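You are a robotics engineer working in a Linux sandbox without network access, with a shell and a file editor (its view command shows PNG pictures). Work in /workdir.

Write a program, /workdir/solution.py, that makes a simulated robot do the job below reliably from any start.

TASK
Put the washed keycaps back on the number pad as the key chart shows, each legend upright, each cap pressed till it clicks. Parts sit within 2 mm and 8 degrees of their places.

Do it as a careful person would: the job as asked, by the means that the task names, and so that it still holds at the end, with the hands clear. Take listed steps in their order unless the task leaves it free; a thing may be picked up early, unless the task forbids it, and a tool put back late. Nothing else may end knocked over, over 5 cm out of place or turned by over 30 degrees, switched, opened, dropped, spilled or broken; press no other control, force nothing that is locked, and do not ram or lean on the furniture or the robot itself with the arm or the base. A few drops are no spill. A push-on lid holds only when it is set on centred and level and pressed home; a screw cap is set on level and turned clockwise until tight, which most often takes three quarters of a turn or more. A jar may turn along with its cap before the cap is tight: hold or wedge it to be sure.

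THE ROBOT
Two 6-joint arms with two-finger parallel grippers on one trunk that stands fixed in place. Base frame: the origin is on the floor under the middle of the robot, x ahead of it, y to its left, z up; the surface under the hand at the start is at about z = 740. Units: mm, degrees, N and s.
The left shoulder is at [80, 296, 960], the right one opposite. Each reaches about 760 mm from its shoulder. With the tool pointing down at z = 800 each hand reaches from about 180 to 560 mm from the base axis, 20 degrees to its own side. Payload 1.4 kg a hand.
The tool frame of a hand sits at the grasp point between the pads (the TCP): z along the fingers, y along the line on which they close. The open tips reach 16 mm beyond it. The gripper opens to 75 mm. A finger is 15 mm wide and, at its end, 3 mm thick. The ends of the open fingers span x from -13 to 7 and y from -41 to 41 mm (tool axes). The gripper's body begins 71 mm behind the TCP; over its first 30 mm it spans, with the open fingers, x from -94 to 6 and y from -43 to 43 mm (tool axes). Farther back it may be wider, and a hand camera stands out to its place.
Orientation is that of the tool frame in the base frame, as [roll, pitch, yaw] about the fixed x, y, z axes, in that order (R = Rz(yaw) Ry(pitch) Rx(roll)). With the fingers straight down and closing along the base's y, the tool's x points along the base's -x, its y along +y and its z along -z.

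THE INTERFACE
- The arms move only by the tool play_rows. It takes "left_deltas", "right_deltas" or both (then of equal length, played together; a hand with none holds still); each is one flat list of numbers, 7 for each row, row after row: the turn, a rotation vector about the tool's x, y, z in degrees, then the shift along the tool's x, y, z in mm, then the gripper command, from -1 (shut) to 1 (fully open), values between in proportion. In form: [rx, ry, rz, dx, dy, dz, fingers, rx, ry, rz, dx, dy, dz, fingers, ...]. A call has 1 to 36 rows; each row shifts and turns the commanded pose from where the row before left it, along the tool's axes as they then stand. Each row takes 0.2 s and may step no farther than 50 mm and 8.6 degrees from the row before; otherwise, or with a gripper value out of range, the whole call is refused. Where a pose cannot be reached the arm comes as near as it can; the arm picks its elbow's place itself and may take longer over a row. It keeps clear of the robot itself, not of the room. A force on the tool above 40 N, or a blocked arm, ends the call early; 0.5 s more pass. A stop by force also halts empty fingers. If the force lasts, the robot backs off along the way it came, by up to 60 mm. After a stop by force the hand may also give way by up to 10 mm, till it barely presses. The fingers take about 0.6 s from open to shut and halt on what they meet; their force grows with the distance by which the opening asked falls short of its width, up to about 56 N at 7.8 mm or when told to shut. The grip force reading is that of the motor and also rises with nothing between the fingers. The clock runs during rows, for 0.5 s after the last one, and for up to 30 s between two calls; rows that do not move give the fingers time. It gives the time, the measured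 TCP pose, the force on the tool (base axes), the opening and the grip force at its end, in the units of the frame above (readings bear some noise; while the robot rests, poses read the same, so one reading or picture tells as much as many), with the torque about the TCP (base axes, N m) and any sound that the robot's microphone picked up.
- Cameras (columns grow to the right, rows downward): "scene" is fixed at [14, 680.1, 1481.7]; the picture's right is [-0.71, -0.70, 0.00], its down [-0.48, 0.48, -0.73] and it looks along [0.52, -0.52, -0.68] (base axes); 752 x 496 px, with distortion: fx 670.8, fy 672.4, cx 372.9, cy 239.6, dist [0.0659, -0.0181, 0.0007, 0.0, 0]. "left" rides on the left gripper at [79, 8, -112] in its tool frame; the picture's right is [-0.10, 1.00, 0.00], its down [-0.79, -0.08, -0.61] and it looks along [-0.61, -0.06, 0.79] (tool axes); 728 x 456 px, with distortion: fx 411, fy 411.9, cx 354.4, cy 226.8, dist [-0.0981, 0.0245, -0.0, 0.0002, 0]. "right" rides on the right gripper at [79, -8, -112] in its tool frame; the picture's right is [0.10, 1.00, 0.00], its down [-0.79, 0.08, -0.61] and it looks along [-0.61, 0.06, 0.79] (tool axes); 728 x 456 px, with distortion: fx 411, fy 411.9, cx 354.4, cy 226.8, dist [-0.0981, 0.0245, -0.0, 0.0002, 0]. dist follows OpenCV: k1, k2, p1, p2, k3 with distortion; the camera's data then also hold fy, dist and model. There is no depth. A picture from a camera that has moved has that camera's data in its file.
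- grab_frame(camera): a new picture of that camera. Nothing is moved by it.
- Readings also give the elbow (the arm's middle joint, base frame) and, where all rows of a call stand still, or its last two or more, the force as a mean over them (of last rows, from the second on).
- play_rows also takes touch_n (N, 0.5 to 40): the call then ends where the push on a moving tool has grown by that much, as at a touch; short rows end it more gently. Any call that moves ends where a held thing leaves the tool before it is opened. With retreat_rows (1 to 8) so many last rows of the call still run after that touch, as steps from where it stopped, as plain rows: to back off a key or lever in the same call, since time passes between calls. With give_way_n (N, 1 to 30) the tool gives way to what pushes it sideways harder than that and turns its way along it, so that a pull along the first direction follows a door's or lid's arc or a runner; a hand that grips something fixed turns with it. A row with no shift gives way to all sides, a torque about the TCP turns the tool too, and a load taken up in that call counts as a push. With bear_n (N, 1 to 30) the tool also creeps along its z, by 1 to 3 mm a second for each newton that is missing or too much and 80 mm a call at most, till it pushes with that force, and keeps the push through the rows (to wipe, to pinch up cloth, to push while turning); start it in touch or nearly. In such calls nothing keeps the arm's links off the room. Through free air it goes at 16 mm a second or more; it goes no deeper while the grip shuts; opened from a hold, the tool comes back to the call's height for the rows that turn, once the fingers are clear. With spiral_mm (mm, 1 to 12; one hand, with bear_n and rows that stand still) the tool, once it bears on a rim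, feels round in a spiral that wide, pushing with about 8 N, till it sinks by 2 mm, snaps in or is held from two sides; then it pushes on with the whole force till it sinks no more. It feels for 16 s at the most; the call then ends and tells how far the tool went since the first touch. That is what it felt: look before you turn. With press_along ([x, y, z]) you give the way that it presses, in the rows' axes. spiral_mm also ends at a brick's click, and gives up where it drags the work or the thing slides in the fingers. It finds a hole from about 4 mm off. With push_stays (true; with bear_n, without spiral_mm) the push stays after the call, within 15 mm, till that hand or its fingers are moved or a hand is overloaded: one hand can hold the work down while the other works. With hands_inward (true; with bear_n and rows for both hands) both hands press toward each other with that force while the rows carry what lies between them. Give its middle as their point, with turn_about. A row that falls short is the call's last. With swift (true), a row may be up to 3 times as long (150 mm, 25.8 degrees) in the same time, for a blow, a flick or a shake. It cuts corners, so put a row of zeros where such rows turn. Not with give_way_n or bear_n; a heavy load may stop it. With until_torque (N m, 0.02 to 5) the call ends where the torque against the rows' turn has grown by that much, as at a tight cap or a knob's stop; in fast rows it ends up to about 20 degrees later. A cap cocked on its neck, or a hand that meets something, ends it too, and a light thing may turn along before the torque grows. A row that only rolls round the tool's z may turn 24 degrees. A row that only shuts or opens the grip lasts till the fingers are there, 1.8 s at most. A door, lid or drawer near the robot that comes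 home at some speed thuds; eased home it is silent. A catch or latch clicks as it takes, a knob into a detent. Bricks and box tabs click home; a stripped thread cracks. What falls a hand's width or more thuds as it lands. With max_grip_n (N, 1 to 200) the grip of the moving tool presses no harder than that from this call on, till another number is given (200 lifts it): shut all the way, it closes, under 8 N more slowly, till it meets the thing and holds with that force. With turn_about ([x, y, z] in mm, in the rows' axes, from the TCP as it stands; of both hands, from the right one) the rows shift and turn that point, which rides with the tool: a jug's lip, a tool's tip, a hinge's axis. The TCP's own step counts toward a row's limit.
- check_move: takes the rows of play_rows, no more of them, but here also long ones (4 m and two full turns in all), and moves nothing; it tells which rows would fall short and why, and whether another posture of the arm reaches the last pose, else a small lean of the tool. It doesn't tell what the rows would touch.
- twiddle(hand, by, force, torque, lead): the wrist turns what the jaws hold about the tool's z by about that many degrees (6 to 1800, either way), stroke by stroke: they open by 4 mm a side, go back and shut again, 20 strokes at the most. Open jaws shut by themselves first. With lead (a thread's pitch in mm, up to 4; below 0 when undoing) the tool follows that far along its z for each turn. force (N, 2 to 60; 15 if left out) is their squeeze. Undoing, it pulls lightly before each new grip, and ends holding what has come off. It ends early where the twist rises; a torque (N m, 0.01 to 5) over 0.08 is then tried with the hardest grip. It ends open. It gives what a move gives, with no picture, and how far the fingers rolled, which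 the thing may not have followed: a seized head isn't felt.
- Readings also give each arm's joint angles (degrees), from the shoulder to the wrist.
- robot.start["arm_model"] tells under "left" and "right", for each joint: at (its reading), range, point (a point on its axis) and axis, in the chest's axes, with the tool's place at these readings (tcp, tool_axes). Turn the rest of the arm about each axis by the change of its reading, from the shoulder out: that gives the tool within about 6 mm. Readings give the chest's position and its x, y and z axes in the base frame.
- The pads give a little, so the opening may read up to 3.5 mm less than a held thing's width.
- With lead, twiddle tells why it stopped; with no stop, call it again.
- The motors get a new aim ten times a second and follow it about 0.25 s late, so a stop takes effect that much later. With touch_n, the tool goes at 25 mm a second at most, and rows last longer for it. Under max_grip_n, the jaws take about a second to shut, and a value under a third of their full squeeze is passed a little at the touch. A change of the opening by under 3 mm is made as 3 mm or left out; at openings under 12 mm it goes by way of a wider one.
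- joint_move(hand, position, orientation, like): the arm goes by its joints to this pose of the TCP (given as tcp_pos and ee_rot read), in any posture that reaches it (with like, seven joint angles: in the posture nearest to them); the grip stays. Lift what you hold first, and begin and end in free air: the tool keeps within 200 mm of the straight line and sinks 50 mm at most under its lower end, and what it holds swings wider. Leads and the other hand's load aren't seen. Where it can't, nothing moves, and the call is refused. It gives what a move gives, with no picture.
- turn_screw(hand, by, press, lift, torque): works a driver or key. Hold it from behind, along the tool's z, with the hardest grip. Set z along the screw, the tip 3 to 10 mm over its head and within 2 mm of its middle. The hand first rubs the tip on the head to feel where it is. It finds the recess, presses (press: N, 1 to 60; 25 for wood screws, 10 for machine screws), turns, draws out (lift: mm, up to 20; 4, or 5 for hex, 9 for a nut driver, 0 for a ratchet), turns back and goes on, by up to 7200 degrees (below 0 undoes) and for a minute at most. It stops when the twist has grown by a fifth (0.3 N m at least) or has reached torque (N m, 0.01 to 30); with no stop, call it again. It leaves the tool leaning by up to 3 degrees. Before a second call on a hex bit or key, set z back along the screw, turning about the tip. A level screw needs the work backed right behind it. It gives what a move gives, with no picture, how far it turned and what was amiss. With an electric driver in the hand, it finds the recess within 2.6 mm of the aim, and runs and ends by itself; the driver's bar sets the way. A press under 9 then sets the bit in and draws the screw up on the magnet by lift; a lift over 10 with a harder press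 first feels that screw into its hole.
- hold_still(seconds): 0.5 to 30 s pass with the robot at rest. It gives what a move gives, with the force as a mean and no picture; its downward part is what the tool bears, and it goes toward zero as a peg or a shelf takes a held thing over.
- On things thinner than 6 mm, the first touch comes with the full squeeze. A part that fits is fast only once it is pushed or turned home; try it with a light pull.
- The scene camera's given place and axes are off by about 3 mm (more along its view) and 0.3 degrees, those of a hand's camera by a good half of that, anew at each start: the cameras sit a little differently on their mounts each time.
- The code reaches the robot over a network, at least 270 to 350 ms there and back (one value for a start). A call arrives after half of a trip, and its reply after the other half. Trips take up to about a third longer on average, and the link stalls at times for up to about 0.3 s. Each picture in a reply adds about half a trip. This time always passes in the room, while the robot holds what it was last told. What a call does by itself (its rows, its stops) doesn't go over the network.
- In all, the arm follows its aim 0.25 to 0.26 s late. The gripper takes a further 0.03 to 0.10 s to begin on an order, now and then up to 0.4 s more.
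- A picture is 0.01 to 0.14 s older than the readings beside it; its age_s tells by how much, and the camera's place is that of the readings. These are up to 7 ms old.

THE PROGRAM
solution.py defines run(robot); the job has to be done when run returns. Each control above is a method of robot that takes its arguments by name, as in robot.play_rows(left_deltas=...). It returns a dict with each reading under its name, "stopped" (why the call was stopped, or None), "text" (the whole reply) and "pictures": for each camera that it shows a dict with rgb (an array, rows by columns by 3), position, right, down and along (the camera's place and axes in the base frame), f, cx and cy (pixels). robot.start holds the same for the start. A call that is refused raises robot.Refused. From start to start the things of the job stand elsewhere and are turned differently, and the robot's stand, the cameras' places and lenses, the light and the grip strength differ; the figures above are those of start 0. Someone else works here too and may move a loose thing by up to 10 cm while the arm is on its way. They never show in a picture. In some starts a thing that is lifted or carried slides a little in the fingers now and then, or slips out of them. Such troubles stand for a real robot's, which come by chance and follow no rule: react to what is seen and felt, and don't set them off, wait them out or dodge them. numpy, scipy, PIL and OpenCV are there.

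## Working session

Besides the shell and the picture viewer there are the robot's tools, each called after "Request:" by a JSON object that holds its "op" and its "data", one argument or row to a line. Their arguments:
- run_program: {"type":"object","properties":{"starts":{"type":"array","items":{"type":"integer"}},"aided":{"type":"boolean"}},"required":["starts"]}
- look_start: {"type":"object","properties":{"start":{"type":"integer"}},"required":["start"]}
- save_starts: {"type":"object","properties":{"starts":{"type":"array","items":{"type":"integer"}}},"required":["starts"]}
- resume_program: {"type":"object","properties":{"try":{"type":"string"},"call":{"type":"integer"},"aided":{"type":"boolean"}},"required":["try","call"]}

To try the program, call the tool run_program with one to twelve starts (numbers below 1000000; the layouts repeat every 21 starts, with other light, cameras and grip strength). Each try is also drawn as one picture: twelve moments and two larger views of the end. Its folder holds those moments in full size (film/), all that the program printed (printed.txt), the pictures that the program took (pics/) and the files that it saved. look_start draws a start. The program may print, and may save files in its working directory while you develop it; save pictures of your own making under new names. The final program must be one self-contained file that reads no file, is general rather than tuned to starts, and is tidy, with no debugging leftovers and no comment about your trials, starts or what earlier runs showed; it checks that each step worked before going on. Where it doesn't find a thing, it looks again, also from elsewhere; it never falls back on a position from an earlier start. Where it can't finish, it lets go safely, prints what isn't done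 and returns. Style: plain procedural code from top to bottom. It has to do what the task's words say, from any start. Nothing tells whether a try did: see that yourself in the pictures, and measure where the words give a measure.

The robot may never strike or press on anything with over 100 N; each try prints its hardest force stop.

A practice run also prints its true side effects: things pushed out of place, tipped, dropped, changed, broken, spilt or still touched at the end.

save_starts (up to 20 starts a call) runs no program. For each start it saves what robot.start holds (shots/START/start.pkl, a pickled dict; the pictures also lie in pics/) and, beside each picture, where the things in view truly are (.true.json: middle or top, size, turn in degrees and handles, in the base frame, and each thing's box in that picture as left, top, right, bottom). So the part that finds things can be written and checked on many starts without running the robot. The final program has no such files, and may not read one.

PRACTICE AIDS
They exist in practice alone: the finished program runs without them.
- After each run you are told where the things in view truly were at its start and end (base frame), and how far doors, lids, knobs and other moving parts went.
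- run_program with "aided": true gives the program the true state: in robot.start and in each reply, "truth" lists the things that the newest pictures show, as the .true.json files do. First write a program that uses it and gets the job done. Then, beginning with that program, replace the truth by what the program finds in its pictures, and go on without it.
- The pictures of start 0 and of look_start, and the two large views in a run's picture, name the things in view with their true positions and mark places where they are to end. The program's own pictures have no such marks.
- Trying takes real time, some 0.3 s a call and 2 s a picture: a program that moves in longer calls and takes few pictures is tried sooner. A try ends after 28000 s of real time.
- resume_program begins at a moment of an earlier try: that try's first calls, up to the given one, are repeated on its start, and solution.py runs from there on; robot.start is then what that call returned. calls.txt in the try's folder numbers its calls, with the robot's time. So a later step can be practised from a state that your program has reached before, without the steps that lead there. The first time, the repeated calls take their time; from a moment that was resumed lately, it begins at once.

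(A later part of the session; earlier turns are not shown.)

```bash
cd /workdir; cat src/e_legend.py; cat src/g_plan.py; cat src/i_run.py; cat src/z_dev.py
```

```text
# ---------------------------------------------------------------- reading legends

# Each legend as pen strokes, in tenths of a millimetre to the right of and above the cap's middle.
STROKES = {
    "Num": "-49,-15 -49,18 -26,-15 -26,18 | -13,9 -12,-12 -5,-14 4,-13 4,9 "
           "| 18,-15 19,8 33,7 33,-15 | 33,7 47,8 49,-15",
    "/": "-7,-36 7,36",
    "*": "-2,15 -2,28 | -17,18 -2,15 12,18 | -11,2 -2,15 7,2",
    "-": "-28,15 30,15",
    "+": "-29,6 29,6 | 0,-23 0,35",
    ".": "0,-28 0,-30",
    "Enter": "-34,14 -51,14 -51,-13 -34,-13 | -51,1 -36,1 | -22,-14 -22,5 -6,5 -6,-14 | 7,12 7,-14 "
             "| 32,-12 20,-12 20,4 32,4 35,-3 20,-3 | 46,-13 46,6 51,7",
    "0": "0,33 13,28 19,10 19,-10 13,-28 0,-33 -13,-28 -19,-10 -19,10 -13,28 0,33",
    "1": "-15,24 3,33 3,-31 | -16,-31 21,-31",
    "2": "-19,21 -9,31 5,31 17,22 13,6 -14,-19 -21,-32 19,-32",
    "3": "-18,23 -9,32 10,31 19,19 9,1 -2,1 | 9,1 20,-16 14,-30 -7,-33 -20,-22",
    "4": "13,-32 13,32 5,29 -25,-17 22,-17",
    "5": "17,33 -15,33 -17,2 3,7 17,3 22,-16 12,-30 -6,-32 -19,-23",
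    "6": "16,25 2,33 -13,27 -20,6 -16,-25 -1,-33 16,-28 19,-8 11,3 -3,4 -20,-5 | -25,-50 25,-50",
    "7": "-19,32 22,32 0,-8 -6,-33",
    "8": "0,2 13,7 19,21 9,33 -9,33 -19,21 -13,7 0,2 15,-4 21,-19 11,-32 -11,-32 -21,-19 -15,-4 0,2",
    "9": "-19,-24 -6,-32 12,-27 20,-2 14,27 0,34 -17,29 -21,9 -11,-4 8,-3 19,8 | -25,-50 25,-50"}
KEYS = list(CHART)
SAME_BOTH_WAYS = ("0", "/")
UNLIKELY = 40.0


def drawn_legend(key):
    """A key's legend at four pixels to the millimetre."""
    ink = np.zeros((720, 720), np.uint8)
    for stroke in STROKES[key].split("|"):
        points = np.array([point.split(",") for point in stroke.split()], int) * (4, -4) + 360
        cv2.polylines(ink, [points], False, 255, 30 if key in ("Num", "Enter", "*") else 46)
    ink = cv2.resize(ink, (72, 72), interpolation=cv2.INTER_AREA).astype(np.float32)
    return (ink + ink[::-1, ::-1]) / 2 if key in SAME_BOTH_WAYS else ink


LEGENDS = {key: drawn_legend(key) for key in KEYS}
SHIFTS = np.dstack(np.meshgrid(*[np.arange(-12, 13)] * 2, indexing="ij"))


def top_face(picture, T, kind):
    """The ink on the top of the cap at T without its shading, how the camera blurs it, and how much it can tell."""
    steps = (23.5 - np.arange(48)) / 4
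    points = apply(T, np.dstack([*np.meshgrid(steps, steps, indexing="ij"), np.full((48, 48), LEGEND_Z)]))
    grey = sampled(picture, picture["rgb"].mean(2), points)
    ink, shading = -np.log(grey + 5) if colour_of(kind) == LIGHT else grey, norm(T[:3, 3]) / 30
    pixels = project(picture, points)
    spread = np.c_[pixels[25, 24] - pixels[24, 24], pixels[24, 25] - pixels[24, 24]]
    blur = np.exp(-0.5 * np.square(SHIFTS[4:-4, 4:-4] @ spread.T / 0.8).sum(2)).astype(np.float32)
    return SimpleNamespace(ink=ink - cv2.GaussianBlur(ink, (0, 0), shading), shading=shading, blur=blur,
                           worth=min(abs(np.linalg.det(spread)) * 150, 60))


def likeness(face, key, quarter):
    """How well a face matches a legend turned by so many quarters, at each of the shifts."""
    legend = cv2.filter2D(np.rot90(LEGENDS[key], quarter), -1, face.blur)
    legend -= cv2.GaussianBlur(legend, (0, 0), face.shading)
    return np.maximum(cv2.matchTemplate(legend, face.ink, cv2.TM_CCOEFF_NORMED), 0)


def legend_shift(face, key, quarter=0, least=0.68):
    """How far from its place on the face the legend appears, ahead and aside; very far if it does not."""
    match = cv2.resize(likeness(face, key, quarter), None, fx=15, fy=15, interpolation=cv2.INTER_LANCZOS4)
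    place = (np.array(divmod(match.argmax(), len(match))) - len(match) // 2) / 60
    S.match = match.max(), place  #DEV
    return place if match.max() > least else np.full(2, 99.0)


def read_legend(face, kind):
    """For each key and quarter turn: how unlikely it is that the face shows that legend. None if it shows none."""
    doubt = np.full((len(KEYS), 4), np.inf)
    for i, key in enumerate(KEYS):
        for quarter in range(4):
            if colour_of(key) == colour_of(kind) and (np.roll(extra_size(key), quarter) == extra_size(kind)).all():
                doubt[i, quarter] = (face.worth * np.log(1.02 - likeness(face, key, quarter) ** 2)
                                     + 0.35 * np.square(SHIFTS).sum(2)).min()
    i, quarter = divmod(doubt.argmin(), 4)
    return np.minimum(doubt - doubt.min(), UNLIKELY) if norm(legend_shift(face, KEYS[i], quarter)) < 1.5 else None


# ---------------------------------------------------------------- planning

JOINT_LOW = np.array([-100, -60, 28, -82, 25, -112])
JOINT_HIGH = np.array([100, 112, 165, 82, 155, 112])
TRUNK_X = 205
GRIP_HEIGHT, LOW_GRIP, FINGER_WIDTH = 9.0, 6.0, 11.7
WALL = 1000


def cells(points):
    return np.clip(((points[..., :2] - MAP[0, 0, :2]) / CELL).round().astype(int), 0, np.array(MAP.shape[:2]) - 1)


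def height_map(solids):
    heights = np.zeros(MAP.shape[:2], np.float32)
    for solid in sorted(solids, key=lambda solid: solid[:, 2].max()):
        outline = cv2.convexHull(cells(solid)[:, ::-1].astype(np.int32))
        cv2.fillConvexPoly(heights, outline, solid[:, 2].max() - TABLE_Z)
    return heights


def obstacles(margin, without=None):
    """A map of how high things stand on the table. Wide areas at the back where no mat was seen count as walls."""
    pad = pad_pose()
    unseen = ~S.bare & (MAP[..., 0] > 600) & (norm(MAP - pad[:3, 3], axis=2) > 80)
    walls = cv2.morphologyEx(unseen.astype(np.uint8), cv2.MORPH_OPEN, np.ones((25, 25), np.uint8))
    solids = [model_of(cap, cap.T)[0][0] for cap in S.caps if cap is not without]
    solids += [apply(pad, block((5, 0), (63, 47), (63, 47), 0, PLATE_Z)),
               apply(pad, block((0, 0), (48, 38), (48, 38), 0, SEAT_Z + CAP_HEIGHT))]
    disc = lambda radius: cv2.getStructuringElement(cv2.MORPH_ELLIPSE, (2 * round(radius / CELL) + 1,) * 2)
    return cv2.dilate(height_map(solids), disc(margin)), cv2.dilate(walls, disc(12))


def along_edges(solids):
    solids = np.asarray(solids)
    parts = np.linspace(0, 1, 6)[:, None, None, None]
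    return (solids[:, EDGES[:, 0]] * parts + solids[:, EDGES[:, 1]] * (1 - parts)).reshape(-1, 3)


@cache
def hand_points(hand, opening):
    """Points on the fingers, the gripper's body, the wrist and the camera, in the tool frame."""
    return along_edges([*gripper_model(opening)[0][:4], block((-44, 0), (50, 48), (50, 48), -101, -62),
                        block((-44, 0), 36, 36, -190, -101), apply(pose(MOUNT[hand]), block((0, 0), 23, 23, -25, 2))])


def clearance(points, room):
    """How far the lowest of these points stays above what is under it. The wall at the back leans away."""
    heights, walls = room
    above = points[:, 2] - TABLE_Z
    if walls[tuple(cells(points - np.outer(above, (0.25, 0, 0))).T)].any():
        return -WALL
    return (above - heights[tuple(cells(points).T)]).min()


def strain(hand, T):
    """How awkward the arm's posture is with the tool at T; infinite where it cannot get there."""
    q = inverse(hand, T)
    if (q > JOINT_LOW - 15).all() and (q < JOINT_HIGH + 15).all():
        q = joints_for(hand, T)
    if (q < JOINT_LOW).any() or (q > JOINT_HIGH).any() or (forward(hand, q)[0] @ S.mount[hand])[0, 3] < TRUNK_X:
        return np.inf
    return np.square([q[5] / 90, (q[4] - 90) / 45, max(55 - q[2], 0) / 12, max(abs(q[3]) - 60, 0) / 20]).sum()


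def wide_opening(cap, turned):
    return round(np.ptp(model_of(cap, flat(0, 0, -turned))[0][..., 1]) + 17)


def heel(tilt):
    """How far the fingers' other corners lie below their tips when the tool leans inwards."""
    return FINGER_WIDTH * np.sin(np.radians(max(-tilt, 0)))


def new_grasp(hand, turned, tilt, cost=0, ahead=0, direct=False, release=None):
    """A direct grasp holds the cap high, to seat it; others hold it low, to move it or roll it by a change of tilt."""
    low = ahead - 6 * (1 - tilt / 45), LOW_GRIP + heel(tilt)
    grip = flat(0, 0, turned, 0) @ grip_pose(tilt, *((0, GRIP_HEIGHT) if direct else low))
    return SimpleNamespace(hand=hand, turned=turned, tilt=tilt, cost=cost, grip=grip, direct=direct, release=release)


def seating_grasps(key, turns=(0,)):
    """The grasps with which a cap can be set on this key's stem, easiest first."""
    found = []
    for hand, tilt in product(HANDS, (20, 24, 28, 32, 36)):
        cost = strain(hand, pad_pose() @ seat(key) @ grip_pose(tilt, 0, GRIP_HEIGHT)) + abs(tilt - 28) / 10
        found += [new_grasp(hand, turned, tilt, cost, direct=True) for turned in turns if cost < np.inf]
    return sorted(found, key=lambda grasp: grasp.cost)


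def rolling_grasps(cap, hand):
    """Groups of grasps by which a tipped cap can be rolled a quarter turn towards standing upright."""
    forwards, backwards = ((45, -28), (41, -30), (36, -35)), ((-28, 45), (-24, 46), (-18, 48))
    ways = [(0, forwards), (180, backwards)]
    if cap.roll == ON_TOP:
        ways = product(range(0, 360, symmetry(cap.kind, cap.roll)), (forwards, backwards))
    return [[new_grasp(hand, turned, tilt, i / 2, release=release) for i, (tilt, release) in enumerate(tilts)]
            for turned, tilts in ways]


def moving_grasps(skews, aheads, hand):
    """Groups of grasps by which a cap can be moved; one that stands askew is turned as the fingers close."""
    return [[new_grasp(hand, turned + skew, tilt, 3 + abs(tilt - 22) / 15 + abs(skew) / 10 + abs(ahead) / 4, ahead)
             for tilt, skew, ahead in product((-20, -8, 4, 12, 20, 28, 35, 41, 45, 48), skews, aheads)]
            for turned in (0, 90, 180, 270)]


def easiest(cap, T, room, grasps):
    """The easiest of these grasps by which the cap, standing at T, can be taken. Those tried before count less."""
    best = None
    for grasp in grasps:
        tried = S.tries[cap.key, grasp.hand, grasp.turned, grasp.tilt]
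        cost = grasp.cost + strain(grasp.hand, T @ grasp.grip) + 1.5 * tried
        if cost < (np.inf if best is None else best.cost):
            sight = np.linspace(TIP, MOUNT[grasp.hand][3:], 20)
            points = np.r_[hand_points(grasp.hand, wide_opening(cap, grasp.turned)), sight]
            if clearance(apply(T @ grasp.grip, points), room) > 4:
                best = SimpleNamespace(**dict(vars(grasp), cost=cost))
    return best


def rolled(cap, grip, tilt):
    """The tool's pose over the place on which it sets the cap down, if it changes to this tilt."""
    if tilt is None:
        return grip
    T = grip_pose(tilt, 0, 0)
    corners = model_of(cap, T @ inv(grip))[0][0]
    return shift(*-corners[:, :2].mean(0), max(-corners[:, 2].min(), heel(tilt) + 2)) @ T


def set_down_place(cap, hand, grip, room, release):
    """The cost and the pose of a free place for a cap held with this grip, from which it can best be taken next."""
    seating = seating_grasps(cap.key, upright_turns(cap)) if cap.key else []
    grip, then = rolled(cap, grip, release), seating[0] if seating else new_grasp(hand, 0, 45)
    free = cv2.distanceTransform((room[0] == 0).astype(np.uint8), cv2.DIST_L2, 3) * CELL * S.bare
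    options = []
    for spot in np.array(list(product(range(270, 500, 30), range(-120, 440, 30))), float):
        wide = free[tuple(cells(spot))] - extra_size(cap.kind).max()
        cost = (norm(spot - cap.T[:2, 3]) + norm(spot - pad_pose()[:2, 3])) / 200 + max(35 - wide, 0) / 8
        for T in (flat(*spot, yaw) for yaw in range(0, 360, 20) if wide > 20):
            q = inverse(hand, T @ grip)
            if (q > JOINT_LOW + 5).all() and (q < JOINT_HIGH - 5).all():
                after = inverse(then.hand, T @ then.grip)
                beyond = np.maximum(JOINT_LOW + 10 - after, after - JOINT_HIGH + 10).max()
                options.append((cost + (q[5] / 90) ** 2 + (after[5] / 90) ** 2 + (10 if beyond > 0 else 0)
                                + (max(60 - min(q[2], after[2]), 0) / 12) ** 2, T))
    best = np.inf, None
    for cost, T in sorted(options, key=lambda option: option[0])[:200]:
        if cost > best[0]:
            break
        if strain(hand, T @ grip) < np.inf and clearance(apply(T @ grip, hand_points(hand, 54)), room) > 1:
            best = min(best, (cost + (0 if easiest(cap, T, room, [then]) else 10), T), key=lambda option: option[0])
    return best


def best_grasp(cap):
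    """The grasp that takes the cap straight to its stem or, failing that, to a better place or way up on the mat."""
    room = obstacles(4, cap)
    best = easiest(cap, cap.T, room, seating_grasps(cap.key, upright_turns(cap)) if cap.key else [])
    if best is not None and best.cost < 6:
        return best
    stages = [partial(rolling_grasps, cap)] if cap.roll else []
    stages += [partial(moving_grasps, [0], [0]), partial(moving_grasps, (0, 14, -14, 28, -28), (0, 4, -3))]
    for stage in stages:
        for grasp in (easiest(cap, cap.T, room, group) for hand in HANDS for group in stage(hand)):
            if grasp is not None:
                grasp.cost += set_down_place(cap, grasp.hand, squared(grasp.grip), room, grasp.release)[0]
                best = grasp if grasp.cost < (np.inf if best is None else best.cost) else best
        if best is not None:
            return best
    return None


def heading_to(hand, place):
    x, y = place[:2] - arm_base(hand)[:2]
    return np.degrees(np.arctan2(y, x))


def best_rake(cap):
    """For a cap too far out to be gripped: a hand, and a pose of its shut fingers on the cap's far edge."""
    room, options = obstacles(4, cap), []
    tilts = (30, 40, 50, 55, 60, 63)
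    for hand, skew, side, tilt, beyond in product(HANDS, (0, 20, -20), (90, -90), tilts, (20, 16, 12, 8, 4)):
        along = flat(*cap.T[:2, 3], heading_to(hand, cap.T[:3, 3]) + skew)
        R = turn((0, 180 - tilt, 0)) @ turn((0, 0, side))
        T, way = along @ frame(R, (beyond, 0, 11) - R @ (0, 0, TIP[2])), -45 * along[:3, 0]
        cost = strain(hand, T) + tilt / 30 + abs(skew) / 20 + (20 - beyond) * 0.7
        if cost < np.inf and cap.T[0, 3] > 400:
            lane = np.r_[apply(T, hand_points(hand, 0)), apply(along, [(0, y, 4) for y in (-9, 0, 9)])]
            sight = np.linspace(apply(along, (0, 0, 4)), apply(T, MOUNT[hand][3:]) + (0, 0, 40), 20)
            if clearance(np.vstack([sight] + [lane + way * part for part in np.linspace(0, 1, 5)]), room) > 2:
                options.append(SimpleNamespace(cost=cost, hand=hand, T=T, way=way))
    return min(options, key=lambda option: option.cost, default=None)


def best_pinch(kind, T):
    """A grasp of a cap that lies anyhow with its middle at T: on two opposite faces, as low as things around allow."""
    (points, areas), room, options = cap_surface(kind, 7), obstacles(4), []
    around = [placed(pad_pose(), pad_model(S.seated))] + [model_of(cap, cap.T) for cap in S.caps if gap(cap.T, T) > 12]
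    case = apply(pad_pose(), list(product(range(-57, 70, 3), range(-47, 48, 2), [PLATE_Z])))
    standing, sizes = np.r_[along_edges(joined(around)[0]), case], norm(areas, axis=1)
    finger = [(FINGER_SECTIONS[i][side], 0, FINGER_SECTIONS[i][3]) for i, side in ((2, 0), (0, 0), (0, 1), (1, 1))]
    for yaw, tilt, ahead in product(range(0, 360, 10), (5, 18, 30), (-10, -5, 0, 4)):
        along, grip = flat(*T[:2, 3], yaw), grip_pose(tilt, ahead, 0)
        cap, others = apply(inv(along) @ T, points), apply(inv(along), standing)
        underside = partial(np.interp, xp=apply(grip, finger)[:, 0], fp=apply(grip, finger)[:, 2])
        opening = round(np.ptp(cap[:, 1])) + 12
        x, _, z = others[abs(others[:, 1]) < opening / 2 + 5].T
        height = (z - np.minimum(underside(x - 1.5), underside(x + 1.5))).max(initial=3) + 1
        facing = (areas @ T[:3, :3].T @ along[:3, 1] / sizes) ** 9
        covered = sizes * np.clip((cap[:, 2] - height - underside(cap[:, 0])) / 2, 0, 1)
        hold = min(covered @ np.maximum(side * facing, 0) for side in (1, -1))
        tool = along @ shift(0, 0, height) @ grip
        for hand in HANDS if covered.sum() > 10 else ():
            cost = strain(hand, tool) - 3 * np.log(hold + 1) + opening / 15 + 2 * S.tries["pinch", yaw % 180 // 30]
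            body = hand_points(hand, opening)
            if cost < np.inf and clearance(apply(tool, body[body[:, 2] < -30]), room) > 2:
                options.append(SimpleNamespace(cost=cost, hand=hand, yaw=yaw, T=tool, opening=opening,
                                               grip=shift(0, 0, max(height - cap[:, 2].min(), 3)) @ grip))
                options[-1].note = "tilt %d ahead %d height %.1f hold %.0f cost %.1f" % (tilt, ahead, height, hold, cost)  #DEV
    return min(options, key=lambda option: option.cost, default=None)


def close_view(place, hands, swing):
    """A hand and a pose from which its camera sees a place on the table closely and steeply."""
    options = []
    for hand, tilt in product(hands, (8, -8, 20, 32)):
        T = flat(*place[:2], heading_to(hand, place) + swing) @ grip_pose(tilt, -25 - 2.5 * (tilt - 8), 70)
        if clearance(apply(T, hand_points(hand, 75)), obstacles(4)) > 0:
            options.append((strain(hand, T) / 3 + abs(tilt - 8) / 6 + (hand in S.parked), hand, T))
    return min([(np.inf, None, None)] + options, key=lambda option: option[0])[1:]


def way_to(hand, T):
    """Joint angles that lead to a pose over all obstacles, drawing the hand in where the wall is near."""
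    ends, (heights, walls) = [S.joints[hand], joints_for(hand, T)], obstacles(14)
    room = np.maximum(heights, CAP_HEIGHT), walls
    points = hand_points(hand, round(S.opening[hand] or S.reading[hand + "_width"]))
    if S.held is not None:
        points = np.r_[points, along_edges(model_of(S.held, inv(S.held.grip))[0])]
    for radius in (np.inf, 540, 470, 400):
        stops = list(ends)
        for q in ends:
            tool = pose_at(hand, q)
            out = (tool[:3, 3] - arm_base(hand)) * (1, 1, 0)
            if norm(out) > radius:
                stops.insert(-1, joints_for(hand, shift(*out * (radius / norm(out) - 1)) @ tool))
        path = stops[:1]
        for start, end in zip(stops, stops[1:]):
            path += eased(start, end, int((abs(end - start) / (4, 4, 5, 5, 6, 7)).max()) + 2)
        gaps = np.array([clearance(apply(pose_at(hand, q), points), room) for q in path])
        if gaps[1:-1].min() > -WALL:
            break
    lifts = maximum_filter1d(np.where(gaps > -WALL, np.maximum(12 - gaps, 0), 0), 5)
    path = [q + (0, lift / forward(hand, q)[1][5, 1], 0, 0, 0, 0) for q, lift in zip(path, lifts)]
    return path + ends[1:]


def go(hand, T):
    renew_aim(hand)
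    S.trim, path = np.zeros(6), way_to(hand, T)
    play(hand, path)
    print("      went", S.read[hand][:3, 3] - forward(hand, path[-1])[0][:3, 3], S.joints[hand] - path[-1])  #DEV


def travel(hand, T, opening=None):
    """Bring a hand to a pose, with the other one out of the way."""
    for other in set(HANDS) - {hand} - S.parked:
        park(other)
    if opening is not None:
        S.opening[hand] = opening
    go(hand, T)


def over_table(hand, heading, radius, tilt, height):
    return flat(*arm_base(hand)[:2], heading) @ shift(radius, 0, 0) @ grip_pose(tilt, 0, height)


def park(hand):
    go(hand, over_table(hand, 35 if hand == "left" else -35, 280, 0, 200))
    S.parked.add(hand)



def inspect_pad():
    """Check each legend on the finished pad, with the other hand's camera too if need be. Bare stems are done again."""
    S.doubtful = set(S.seated)
    for hand in sorted(HANDS, key=lambda hand: hand in S.parked):
        picture = view_pad(hand) if S.doubtful else None
        if picture is not None:
            S.doubtful = {key for key in S.doubtful if not sits_on_stem(picture, key)}
            S.seated -= {key for key in S.doubtful if stem_shows(picture, key)}


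def clear_hands():
    """Put down what is still held, and take both hands away."""
    for hand in set(HANDS) - S.parked:
        renew_aim(hand)
        if holding(hand):
            set_down(hand)
        elif S.opening[hand] == 0:
            let_go(hand, S.reading[hand + "_width"] + 4)
        park(hand)


def run(robot):
    begin(robot)
    for hand in HANDS:
        calibrate(hand, developed(robot.start["pictures"][hand]))
    for _ in range(3):
        try:
            survey()
            work()
            inspect_pad()
        except Exception as error:
            print("Interrupted:", repr(error))
            print(__import__("traceback").format_exc())  #DEV
            S.fresh = dict.fromkeys(HANDS, 0)
        clear_hands()
        if not keys_to_do():
            break
    print(f"{len(S.seated)} of {len(KEYS)} caps are on their stems.")
    for note, keys in (("Not put back:", set(KEYS) - S.seated), ("Pressed, but no click heard:", S.silent & S.seated),
                       ("Legend not made out at the end:", S.doubtful & S.seated)):
        if keys:
            print(note, *sorted(keys))
DEBUG = True
import pickle, time, copy
np.set_printoptions(precision=2, suppress=True, linewidth=200)
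LOG = []
WALL_TIME = {}
T0 = time.time()
class Counted:
    def __init__(self, robot, n=0, start=None):
        self.r, self.n, self.Refused, self.truth = robot, n, robot.Refused, robot.start.get("truth")
        self.start = dict(start or {}, **robot.start)
        if start: self.start.update({k: start[k] for k in ("arm_model", "chest position", "pictures")})
    def __getattr__(self, name):
        def call(**k):
            self.n += 1
            if self.n > MAX_CALLS: raise RuntimeError('too many calls')
            t0 = time.time(); r = getattr(self.r, name)(**k); WALL_TIME[name] = WALL_TIME.get(name, 0) + np.array([1, time.time() - t0])
            if r.get("truth"): self.truth = r["truth"]
            return r
        return call
def true_of(word):
    return [(t["name"][:-7], t.get("centre"), t.get("yaw"), {k: v for k, v in t.items() if k not in ("name", "centre", "yaw", "size", "box")}) for t in S.robot.truth or [] if word in t["name"]]
def trace(hand, n):
    r = S.reading
    extra = [l for l in r["text"].split("\n") if not l.startswith(("left", "right", "chest", "time_s"))]
    print("   #%d t %.0f %s %2d rows p" % (S.robot.n, r["time_s"], hand[0], n), r[hand + "_tcp_pos"], "aim-q", S.aim_joints[hand] - S.joints[hand], "F", r[hand + "_force"], "w", r[hand + "_width"], r[hand + "_finger_force"], extra or "", flush=True)
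def keep(hand, picture, reply, tag=""):
    picture["n"] = len(LOG)
    LOG.append(dict(h=hand, pic=dict(reply["pictures"][hand], marks=picture.setdefault("marks", [])), call=S.robot.n, truth=reply.get("truth"), tag=tag, r={k: v for k, v in S.reading.items() if k not in ("pictures", "truth")}, state=S.state.copy(), mount=S.mount[hand].copy(), aim=dict(S.aim_joints), seated=set(S.seated), read=S.read[hand], q=S.joints[hand]))
    return picture
def plain_start():
    return {k: v for k, v in S.robot.start.items() if k not in ("truth",)}
def dump():
    pickle.dump((plain_start(), LOG), open("log.pkl", "wb"))
def checkpoint():
    d = {k: v for k, v in vars(S).items() if k != "robot"}
    d["reading"] = {k: v for k, v in S.reading.items() if k not in ("pictures", "truth")}
    d.pop("views", None)
    pickle.dump((plain_start() if not getattr(S, "saved", 0) else None, d), open("ck%d.pkl" % S.robot.n, "wb")); S.saved = S.robot.n if not getattr(S, "saved", 0) else S.saved
    print("checkpoint", S.robot.n, "wall %.0f cpu %.0f" % (time.time() - T0, time.process_time()), WALL_TIME, flush=True)
def restore(robot, folder, n):
    start, d = pickle.load(open("/workdir/runs/%s/ck%d.pkl" % (folder, n), "rb"))
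    start = start or pickle.load(open("/workdir/runs/%s/ck%d.pkl" % (folder, d["saved"]), "rb"))[0]
    S.clicked = False; vars(S).update(d)
    S.robot = Counted(robot, n, start); S.views = survey_views(); S.saved = 0
import builtins
OUT = None
def print(*a, **k):
    global OUT
    if not hasattr(getattr(S, "robot", None), "n"):
        return builtins.print(*a, **k)
    OUT = OUT or open("out.txt", "w")
    k.pop("flush", None)
    builtins.print(*a, **k, file=OUT, flush=True)
np.set_printoptions(legacy="1.25")
STOP_AFTER = 99
SKIP_CLICK = False
MAX_CALLS = 1100
NAMES = dict(zip("0123456789", "zero one two three four five six seven eight nine".split()), **{"Num": "num", "/": "slash", "*": "star", "-": "minus", "+": "plus", "Enter": "enter", ".": "point"})
def true_of_key(key):
    return [(t["centre"], t["yaw"], t["tilt"], t["foot_top_z"]) for t in S.robot.truth or [] if "keycap" in t["name"] and (NAMES.get(key, "?") in t["name"] or key == "." and "dot" in t["name"])]
def restore_at(robot, folder, n):
    import glob, re
    k = max(x for x in (int(re.findall(r"ck(\d+)", f)[0]) for f in glob.glob("/workdir/runs/%s/ck*.pkl" % folder)) if x <= n)
    restore(robot, folder, k); S.robot.n = n
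    if k < n:
        take_reading(robot.start); S.fresh = {h: 0 for h in HANDS}
        S.aim, S.aim_joints = dict(S.read), dict(S.joints)
        S.opening = {h: 0 if S.reading[h + "_finger_force"] > 3 else S.reading[h + "_width"] for h in HANDS}
        S.parked = {h for h in S.parked if S.read[h][2, 3] > 900}
MISHAPS = []
def mishap(hand):
    """dev test of the recovery code: open the fingers over the pad"""
    if MISHAPS and MISHAPS[0][0] <= len(S.seated) and S.held is not None:
        _, dx, dy, dz = MISHAPS.pop(0)
        print("  MISHAP", dx, dy, dz)
        go(hand, shift(dx, dy, dz) @ tool_pose(hand))
        send(hand, [S.reading[hand + "_width"] + 12]); send(hand, [0], max_grip_n=25)
```

```bash
cd /workdir; cat dev/r6.py; echo -----; cat dev/yc.py; echo -----; cat dev/yd.py; echo ----; cat dev/r1.py; cat dev/build.sh; cat dev/ed.py
```

```text
def run(robot):
    robot = Counted(robot)
    begin(robot)
    for hand in HANDS:
        calibrate(hand, developed(robot.start["pictures"][hand]))
    out = []
    try:
        survey()
        find_caps_missing()
        for key in ("/", "0", "-", "Num", "*"):
            name_caps()
            cap = next((c for c in S.caps if c.key == key and c.read), None)
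            if cap is None:
                continue
            turns = [(upright_turns(cap)[0] + t) % 360 for t in (0, 180)]
            for tilt in (28, 10, -6):
                grasp = easiest(cap, cap.T, obstacles(4, cap), [new_grasp(h, t, tilt, direct=True) for h in HANDS for t in turns])
                if grasp is None:
                    continue
                hand = grasp.hand
                for i, (dy, h) in enumerate(((0, 34), (0, 30), (4, 33), (-4, 36), (2, 39), (-2, 31))):
                    travel(hand, shift(0, 0, h) @ cap.T @ grasp.grip @ shift(0, dy - MOUNT[hand][4], 0), 60)
                    picture = look(hand)
                    if not is_listed(cap):
                        break
                    if cap.seen is not None:
                        out.append(dict(key=key, hand=hand, tilt=tilt, turned=grasp.turned, i=i, seen=cap.seen, capT=cap.T, n=picture["n"], truth=true_of_key(key), camera=camera_pose(hand)))
                if not is_listed(cap):
                    break
    finally:
        pickle.dump(out, open("way.pkl", "wb"))
        dump()
    builtins.print("END", len(out))
-----
import pickle,numpy as np
np.set_printoptions(precision=3,suppress=True,linewidth=200)
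def report(R,get,show=False):
  for name,ks in (('dark',['/','Num','-','*']),('zero',['0'])):
    for tilt in (28,10,-6):
        Q=[r for r in R if r['key'] in ks and r['tilt']==tilt and abs(get(r))<1]
        A=np.array([[(r['key']==k)*r['sg'] for k in ks]+[r['hand']=='left',r['hand']=='right',r['cam'][1]] for r in Q],float);y=np.array([get(r) for r in Q])
        x=np.linalg.lstsq(A,y)[0];e=y-A@x;g={}
        for r,v in zip(Q,e):g.setdefault((r['run'],r['key']),[]).append(v)
        print(name,tilt,len(g),'groups; offsets',x[:len(ks)],'bias',x[len(ks):],'rms %.3f within %.3f mean-of-group rms %.3f'%(e.std(),np.sqrt(np.mean([np.var(v,ddof=1) for v in g.values()])),np.std([np.mean(v) for v in g.values()])))
if __name__=='__main__':
    R=pickle.load(open('/workdir/dev/yb.pkl','rb'));report(R,lambda r:r['m'][1])
-----
import sys; sys.path.insert(0,'dev')
from off import *
from yc import report
from multiprocessing import Pool
R=pickle.load(open('dev/yb.pkl','rb'))
def variants(r):
    p=dict(r['pic'],rgb=r['crop']);key=r['key'];q=1-r['sg'];T=r['T'];out={}
    ms=lambda T:legend_shift(top_face(p,T,key),key,q,0.5)[1]
    out['base']=r['m'][1]
    s=fit_cap(p,T,key,0,[r['grip']],(1.5,1.5,6,4,4,4));out['again']=ms(s.T)
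    s2=fit_cap(p,s.T,key,0,[r['grip']],(10,1.5,6,4,4,4));out['free']=ms(s2.T)
    F=inv(r['camera'])@flat(*(r['camera']@T)[:2,3],yaw_of(r['camera']@T),(r['camera']@T)[2,3])
    for sp in (0.1,0.3):
        out['tight%.1f'%sp]=ms(fit_cap(p,F,key,0,[r['grip']],(sp,sp,6,4,4,4)).T)
    return out
if __name__=='__main__':
    with Pool(2) as P:V=P.map(variants,R)
    for r,v in zip(R,V):r['v']=v
    for k in V[0]:print(k);report(R,lambda r:r['v'][k])
    g={}
    for r in R:
        if r['key'] in '/0' and r['tilt']==28:g.setdefault((r['key'],r['run'],r['hand'],r['sg']),[]).append(r['m'][1]*r['sg'])
    for k in sorted(g):print(k,np.array(g[k]),'%.2f'%np.median(g[k]))
----
STOP_AFTER = 99
MAX_CALLS = 1100
real_run = run
def run(robot):
    try:
        real_run(Counted(robot))
        builtins.print("END", len(S.seated), [k for k in KEYS if k not in S.seated], dict((k, v) for k, v in S.tries.items() if not isinstance(k, tuple) and v > 2), S.silent, S.doubtful)
    except Exception:
        import traceback
        builtins.print("END CRASH", len(S.seated), traceback.format_exc()[-700:].replace("\n", " | "))
    finally:
        dump()
#!/bin/bash
# usage: build.sh [extra.py]  -> development build
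cd /workdir; cat src/[a-y]_*.py src/z_dev.py > dev/lib.py; cat dev/lib.py $1 > solution.py
def sub(path, old, new, count=1):
    s=open('/workdir/src/'+path).read()
    assert s.count(old)==count, (path, old, s.count(old))
    open('/workdir/src/'+path,'w').write(s.replace(old,new))
def between(path, start, end, new):
    s=open('/workdir/src/'+path).read()
    i=s.index(start); j=s.index(end,i+1) if end else len(s)
    open('/workdir/src/'+path,'w').write(s[:i]+new+s[j:])
```

```bash
cd /workdir; cat src/a_geom.py; cat src/c_motion.py
```

```text
"""Put the keycaps back on the number pad, guided by the hand cameras.

Units are mm and degrees. Poses are 4 x 4 matrices. A cap's frame sits in the middle
of its underside, x towards the top of its legend; the pad's frame sits on the table
under the middle of the keys, x towards the maker's name.
"""
from collections import Counter
from functools import cache, partial
from itertools import product
from types import SimpleNamespace

import cv2
import numpy as np
from numpy.linalg import inv, norm
from scipy.ndimage import gaussian_filter1d, maximum_filter1d
from scipy.optimize import linear_sum_assignment
from scipy.spatial.transform import Rotation

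TABLE_Z = 740.0
PITCH = 19.05
PLATE_Z = 16.0
STEM_TOP = 28.3
SEAT_Z = 24.0
CAP_HEIGHT = 12.3
LEGEND_Z = 12.7
UPRIGHT, ON_SIDE, ON_TOP = 0, 101, 180

# The key chart: row (towards the back) and column (towards the left), in key pitches.
CHART = {"Num": (2, 1.5), "/": (2, 0.5), "*": (2, -0.5), "-": (2, -1.5),
         "7": (1, 1.5), "8": (1, 0.5), "9": (1, -0.5), "+": (0.5, -1.5),
         "4": (0, 1.5), "5": (0, 0.5), "6": (0, -0.5),
         "1": (-1, 1.5), "2": (-1, 0.5), "3": (-1, -0.5), "Enter": (-1.5, -1.5),
         "0": (-2, 1), ".": (-2, -0.5)}

MAT, CASE, PLATE, BLACK, RED, LIGHT, DARK, ORANGE, FINGER, DARK_TIPPED = range(10)
COLOURS = np.array([(62, 108, 78), (60, 74, 92), (130, 138, 132), (22, 26, 28), (125, 35, 35),
                    (128, 143, 114), (56, 70, 66), (160, 85, 25), (38, 42, 40), (56, 70, 66)], float)

HANDS = ("left", "right")
JOINTS = [0, 1, 3, 4, 5, 6]
FRICTION = np.array([0.46, 1.4, 0.5, 0.7, 0.64, 0.6])
STIFFNESS = np.array([1.4, 1.4, 1.4, 0.2, 0.2, 0.2])
SHOULDER_OUT, UPPER_ARM, FOREARM, WRIST_LINK, WRIST, STRAIGHT_ELBOW = 20, 264, 252.2, 74, (-44, 0, -166.25), 13.76
MOUNT = {"left": (-28.46, -31.36, 91.76, 79, 8, -112), "right": (-30.59, -27.72, 81.1, 79, -8, -112)}

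S = SimpleNamespace()


# ---------------------------------------------------------------- poses

def turn(vector):
    return cv2.Rodrigues(np.radians(np.asarray(vector, float)))[0]


def turn_vector(R):
    sine = np.array([R[2, 1] - R[1, 2], R[0, 2] - R[2, 0], R[1, 0] - R[0, 1]]) / 2
    size, cosine = norm(sine), (np.trace(R) - 1) / 2
    if cosine < -0.99:
        return np.degrees(cv2.Rodrigues(np.ascontiguousarray(R))[0].ravel())
    return np.degrees(sine * (np.arctan2(size, cosine) / size if size > 1e-9 else 1))


def frame(R, position):
    T = np.eye(4)
    T[:3, :3], T[:3, 3] = R, position
    return T


def pose(vector):
    return frame(turn(vector[:3]), vector[3:])


def six(T):
    return np.r_[turn_vector(T[:3, :3]), T[:3, 3]]


def shift(x, y, z):
    return frame(np.eye(3), (x, y, z))


def flat(x, y, yaw, z=TABLE_Z):
    return pose((0, 0, yaw, x, y, z))


def yaw_of(T):
    return np.degrees(np.arctan2(T[1, 0], T[0, 0]))


def wrap(angle, period=360):
    return (angle + period / 2) % period - period / 2


def apply(T, points):
    return np.asarray(points, float) @ T[:3, :3].T + T[:3, 3]


def difference(A, B):
    """The turn and the shift, in the outer frame, that take pose B to pose A."""
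    return np.r_[turn_vector(A[:3, :3] @ B[:3, :3].T), A[:3, 3] - B[:3, 3]]


def moved(T, change):
    return frame(turn(change[:3]) @ T[:3, :3], T[:3, 3] + change[3:])


# ---------------------------------------------------------------- arm kinematics

def forward(hand, q):
    """The tool's pose at joint angles q, and its change for a degree of each joint."""
    model = S.robot.start["arm_model"][hand]
    R, t, points, axes = np.eye(3), np.array(S.robot.start["chest position"]), [], []
    for angle, i in zip(q, JOINTS):
        axis, point = np.array(model["axis"][i]), np.array(model["point"][i])
        axis /= norm(axis)
        points.append(R @ point + t)
        axes.append(R @ axis)
        step = turn(axis * (angle - model["at"][i]))
        t, R = t + R @ (point - step @ point), R @ step
    u, _, v = np.linalg.svd(R @ np.array(model["tool_axes"]).T)
    T = frame(u @ v, R @ model["tcp"] + t)
    return T, np.c_[axes, np.radians(np.cross(axes, T[:3, 3] - points))].T


def arm_base(hand):
    return np.add(S.robot.start["chest position"], S.robot.start["arm_model"][hand]["point"][0]) * (1, 1, 0)


def inverse(hand, T):
    """Joint angles for a tool pose, elbow up. Beyond its reach the arm points at the pose, not quite stretched."""
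    mirror = 1 if hand == "left" else -1
    wrist = apply(T, WRIST) - arm_base(hand)
    heading = np.degrees(np.arctan2(wrist[1], wrist[0]))
    M = turn((0, 0, -heading)) @ T[:3, :3] * (-1, 1, -1)
    pitch, side, roll = np.arctan2(M[0, 2], M[2, 2]), -np.arcsin(M[1, 2]), np.arctan2(M[1, 0], M[1, 1])
    out = norm(wrist[:2]) + WRIST_LINK * np.sin(pitch) - SHOULDER_OUT
    up = wrist[2] + WRIST_LINK * np.cos(pitch) - S.robot.start["chest position"][2]
    cosine = (out ** 2 + up ** 2 - UPPER_ARM ** 2 - FOREARM ** 2) / (2 * UPPER_ARM * FOREARM)
    bend = np.arccos(np.clip(cosine, -1, 0.97))
    lean = np.arctan2(out, up) - np.arctan2(FOREARM * np.sin(bend), UPPER_ARM + FOREARM * np.cos(bend))
    lean, bend, pitch, side, roll = np.degrees([lean, bend, pitch, side, roll])
    bend += STRAIGHT_ELBOW
    return np.array([-mirror * heading, lean, bend, 180 + pitch - lean - bend, 90 + mirror * side, mirror * roll])


def read_pose(reply, hand):
    roll, pitch, yaw = reply[hand + "_ee_rot"]
    return frame(turn((0, 0, yaw)) @ turn((0, pitch, 0)) @ turn((roll, 0, 0)), reply[hand + "_tcp_pos"])


# ---------------------------------------------------------------- where the hands truly are

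# Per arm the filter holds: four joint offsets that turn the tool, an offset of its place in the base
# and in the tool frame, five terms that vary with posture, and a local rest that fades as the arm moves.
ARM_SPREAD = np.r_[0.8, 3.5, 3.5, 3.5, [4] * 6, [2] * 5]
LOCAL_SPREAD = np.array([0.35, 0.35, 0.35, 1.5, 1.5, 1.5])
ARM_STATE = {"left": slice(0, 21), "right": slice(21, 42)}
LOCAL_STATE = {"left": slice(15, 21), "right": slice(36, 42)}
PAD_STATE = slice(42, 45)


def error_terms(hand, q):
    """How the filter's state turns and shifts the tool at joint angles q."""
    T, J = forward(hand, q)
    terms = np.zeros((6, 45))
    arm = terms[:, ARM_STATE[hand]]
    arm[:3, :4] = J[:3, [0, 3, 4, 5]]
    arm[3:, 4:15] = np.c_[np.eye(3), T[:3, :3] - S.home[hand][0][:3, :3], (J - S.home[hand][1])[3:, :5]]
    arm[:, 15:] = np.eye(6)
    return terms


def pose_at(hand, q):
    """Where the tool truly stands at the joint readings q."""
    return moved(forward(hand, q)[0], error_terms(hand, q) @ S.state)


def tool_pose(hand):
    return moved(S.read[hand], error_terms(hand, S.joints[hand]) @ S.state)


def camera_pose(hand):
    return tool_pose(hand) @ S.mount[hand]


def joints_for(hand, T):
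    """The joint readings at which the tool truly stands at T."""
    q = inverse(hand, T)
    for _ in range(2):
        q = inverse(hand, moved(T, -error_terms(hand, q) @ S.state))
    return q


def pad_pose():
    return flat(*S.state[PAD_STATE])


def learn(hand, seen, on_pad=False):
    """Update the filter from a fitted thing that lies flat on the table, or from the pad as a landmark."""
    tool = tool_pose(hand)
    found = tool @ S.mount[hand] @ seen.T
    expected = pad_pose() if on_pad else flat(found[0, 3], found[1, 3], yaw_of(found))
    terms = error_terms(hand, S.joints[hand])
    terms[3:] += np.radians(np.cross(terms[:3].T, found[:3, 3] - tool[:3, 3])).T
    terms[[3, 4, 2], PAD_STATE] = -np.eye(3)
    axes = np.kron(np.eye(2), found[:3, :3])
    floor = np.diag(np.square([0.15] * 3 + [0.2] * 3 if on_pad else [2] * 3 + [0.5] * 3))
    noise = axes @ inv(seen.information + 1e-4 * np.eye(6)) @ axes.T * 0.6 + floor
    rows = slice(None) if on_pad else [0, 1, 5]
    terms, noise, error = terms[rows], noise[rows][:, rows], difference(expected, found)[rows]
    if error @ np.linalg.solve(terms @ S.doubt @ terms.T + noise, error) > 35:
        print("      SURPRISE", on_pad, error)  #DEV
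        if not on_pad or seen.count < 300:
            return
        S.doubt[PAD_STATE, PAD_STATE] += np.diag(np.square([50, 50, 20]))
    gain = S.doubt @ terms.T @ inv(terms @ S.doubt @ terms.T + noise)
    S.state = S.state + gain @ error
    S.doubt = S.doubt - gain @ terms @ S.doubt
    S.doubt = (S.doubt + S.doubt.T) / 2


def take_pose(hand, T, q):
    """Note a new reading of the tool's pose; what was learnt locally fades with the way gone."""
    at, J = forward(hand, q)
    q = q + np.linalg.solve(J, difference(T, at))
    keep, local = np.exp(-(norm(q - S.joints[hand]) + 0.2) / 25), LOCAL_STATE[hand]
    S.state[local] *= keep
    S.doubt[local] *= keep
    S.doubt[:, local] *= keep
    S.doubt[local, local] += np.diag((1 - keep ** 2) * LOCAL_SPREAD ** 2)
    S.read[hand], S.joints[hand] = T, q


def take_reading(reply):
    S.reading = reply
    S.clicked |= any(line.startswith("heard") and "snap" in line for line in reply["text"].splitlines())
    for hand in HANDS:
        take_pose(hand, read_pose(reply, hand), np.array(reply[hand + "_joint angles"])[JOINTS])


def begin(robot):
    S.robot, S.reading = robot, robot.start
    S.read = {hand: read_pose(robot.start, hand) for hand in HANDS}
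    S.joints = {hand: np.array(robot.start[hand + "_joint angles"])[JOINTS] for hand in HANDS}
    S.aim, S.aim_joints = dict(S.read), dict(S.joints)
    S.opening = {hand: S.reading[hand + "_width"] for hand in HANDS}
    S.mount = {hand: pose(MOUNT[hand]) for hand in HANDS}
    S.calibrated, S.fresh = {hand: 0 for hand in HANDS}, {hand: 0 for hand in HANDS}
    S.seated, S.silent, S.doubtful = set(), set(), set()
    S.caps, S.held, S.pad_found, S.clicked = [], None, False, False
    S.tries, S.trim, S.mislaid = Counter(), np.zeros(6), None
    S.bare, S.parked = np.zeros(MAP.shape[:2], bool), set()
    S.home = {hand: forward(hand, (0, 40, 80, 40, 90, 0)) for hand in HANDS}
    S.state = np.zeros(45)
    S.doubt = np.diag(np.r_[ARM_SPREAD, LOCAL_SPREAD, ARM_SPREAD, LOCAL_SPREAD, 100, 100, 20] ** 2)
    S.unknown, S.views = search_area(), survey_views()


# ---------------------------------------------------------------- moving

LIFTING, WRIST_JOINTS = [1, 3], [3, 4, 5]
FIRM, GENTLE = 25, 4


def friction(hand, q):
    """How far each joint's aim must lead it before it moves. The shoulder's grows as the arm reaches out."""
    radius = norm((forward(hand, q)[0][:3, 3] - arm_base(hand))[:2])
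    return FRICTION + (0, np.interp(radius, (250, 340, 470, 640), (-0.7, -0.28, 0.02, 0.3)), 0, 0, 0, 0)


def send(hand, aims, **options):
    """Aim the joints at a list of angles, a row each; an entry may also be a new opening."""
    S.parked.discard(hand)
    S.fresh[hand] -= 1
    rows = []
    for aim in aims:
        if np.ndim(aim) == 0:
            S.opening[hand], aim = aim, S.aim_joints[hand]
        step = six(inv(S.aim[hand]) @ forward(hand, aim)[0])
        parts = int(max(norm(step[:3]) / 7.5, norm(step[3:]) / 40)) + 1
        for between in np.linspace(S.aim_joints[hand], aim, parts + 1)[1:]:
            T = forward(hand, between)[0]
            rows.append([*six(inv(S.aim[hand]) @ T), min(S.opening[hand] / 37.5 - 1, 1)])
            S.aim[hand] = T
        S.aim_joints[hand] = aim
    for first in range(0, len(rows), 36):
        take_reading(S.robot.play_rows(**{hand + "_deltas": np.ravel(rows[first:first + 36]).tolist()}, **options))
        if S.reading["stopped"] or "out of reach" in S.reading["text"]:
            S.aim[hand], S.aim_joints[hand], S.fresh[hand] = S.read[hand], S.joints[hand], 0
            break
    trace(hand, len(rows))  #DEV


def renew_aim(hand):
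    """When the commanded pose is in doubt, send the arm to where it stands, so that it is known exactly."""
    if S.fresh[hand] > 0:
        return
    try:
        reply = S.robot.joint_move(hand=hand, position=S.reading[hand + "_tcp_pos"],
                                   orientation=S.reading[hand + "_ee_rot"])
    except S.robot.Refused:
        print("      RENEW REFUSED")  #DEV
        return
    S.aim[hand], S.aim_joints[hand], S.fresh[hand] = S.read[hand], S.joints[hand], 40
    take_reading(reply)


def paced(hand, path):
    """Add steps where the joints' offsets change quickly, as in a stretched arm, or the tool would swing out."""
    stops = [S.joints[hand]] + path
    offsets = [np.linalg.solve(forward(hand, q)[1], error_terms(hand, q) @ S.state) for q in stops]
    counts = abs(np.diff(offsets, axis=0)).max(1).astype(int) + 2
    return [q for start, end, count in zip(stops, path, counts) for q in np.linspace(start, end, count)[1:]]


def play(hand, path):
    """Lead the joints through a list of angles with their friction made up for, and leave them slack."""
    path, aims, side = paced(hand, path), [], np.zeros(6)
    for before, q in zip([S.joints[hand]] + path, path):
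        side = np.clip(side + (q - before) / 0.1, -1, 1)
        aims.append(q + side * friction(hand, q))
    send(hand, aims + aims[-1:] + path[-1:], max_grip_n=GENTLE)
    if (abs(S.joints[hand] - path[-1]) > FRICTION + 0.6).any():
        S.fresh[hand] = 0


def grip_pose(tilt, ahead, height):
    """The tool's pose over a point: leaning outwards, the fingers' lowest corners so far ahead and above."""
    R = turn((0, 180 - tilt, 0))
    return frame(R, (ahead, 0, height) - R @ TIP)


def eased(start, end, count):
    return [start + (end - start) * (1 - np.cos(a)) / 2 for a in np.linspace(0, np.pi, count + 1)[1:]]


def tip_error(hand, q, T):
    return difference(T @ shift(*TIP), pose_at(hand, q) @ shift(*TIP))


def solved(hand, q, T, joints, scale=np.diag([0.02, 0.02, 0.2, 1, 1, 1])):
    """The angles that, from q and by these joints alone, bring the fingertips nearest to where they are at T."""
    q = q.copy()
    for _ in range(3):
        q[joints] += np.linalg.lstsq(scale @ forward(hand, q)[1][:, joints], scale @ tip_error(hand, q, T))[0]
    return q


def raised(hand, q, height):
    return solved(hand, q, shift(0, 0, height) @ pose_at(hand, q), LIFTING)


def rise(hand, height):
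    play(hand, [raised(hand, S.joints[hand], height * part) for part in (0.04, 0.1, 0.2, 0.35, 0.6, 1)])


def settle(hand, q, height):
    """Come down on to joint angles q from this height, allowing for how far the last descents here missed."""
    renew_aim(hand)
    end = q - S.trim
    top = raised(hand, end, height)
    short = pose_at(hand, top)[2, 3] - tool_pose(hand)[2, 3]
    start = [raised(hand, S.joints[hand], short)] if short > 0 else []
    play(hand, start + [top + (end - top) * part for part in (0, 0, 0.35, 0.65, 0.87, 1)])
    S.trim = S.trim + np.clip(S.joints[hand] - q, -1, 1) * (0, 0.5, 0.15, 0.3, 0, 0)
    print("      miss", S.joints[hand] - q)  #DEV


def reach(hand, T, height, tolerance):
    """Bring the fingertips to within a tolerance of a pose: ahead, aside and in height.

    The joints stick and slip, so as few as will do are used: kicks of the wrist, or else a new descent."""
    scale = np.kron(np.eye(2), turn((0, 0, -yaw_of(T)))) / np.r_[3, 3, 2, tolerance][:, None]
    error = lambda q: abs(scale @ tip_error(hand, q, T)).max()
    kick, step = np.ones(6), np.zeros(6)
    for attempt in range(8):
        q, allowed = S.joints[hand], 1 + 0.06 * attempt
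        print("      reach", scale @ tip_error(hand, q, T))  #DEV
        if error(q) < allowed or attempt and S.reading["stopped"]:
            return
        last, step = step, solved(hand, q, T, WRIST_JOINTS, scale) - q
        if error(q + step) < allowed - 0.25 and abs(step[3:5]).max() < 1.2:
            step[abs(step) < 0.08] = 0
            kick = np.where(step * last > 0.5 * last ** 2, kick + 0.15, 1)
            send(hand, [q + step + np.sign(step) * kick * FRICTION] * 3 + [q + step])
        else:
            goal, step = solved(hand, q, T, [1] + WRIST_JOINTS, scale), np.zeros(6)
            settle(hand, goal if error(goal) < 0.75 else joints_for(hand, T), height)


def lower(hand, T, beyond, squeeze=GENTLE):
    """Go straight down to a pose and aim so far beyond it, so that what is met is pressed lightly."""
    q, end = S.joints[hand], solved(hand, S.joints[hand], T, LIFTING)
    past = raised(hand, end, -beyond)
    path = paced(hand, eased(q, end, 8)[1:]) + [end + (past - end) * part for part in (0.3, 0.6, 1, 1)]
    send(hand, [p + np.sign(past - q) * friction(hand, q) for p in path], max_grip_n=squeeze)


def push(hand, force):
    """Press straight down on what holds the tool up, by aiming each joint as far ahead as its spring needs."""
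    give = -np.degrees(forward(hand, S.joints[hand])[1][5]) / 1000 / STIFFNESS
    aim = S.joints[hand] + give * force + friction(hand, S.joints[hand]) * (0, 1, 1, 0, 0, 0)
    send(hand, np.linspace(S.aim_joints[hand], aim, 5)[[1, 2, 3, 4, 4]])


def ease_off(hand):
    """Take the push off the tool, so that it stays where it is when the fingers open."""
    send(hand, [(S.aim_joints[hand] + S.joints[hand]) / 2, S.joints[hand], S.joints[hand]])
```

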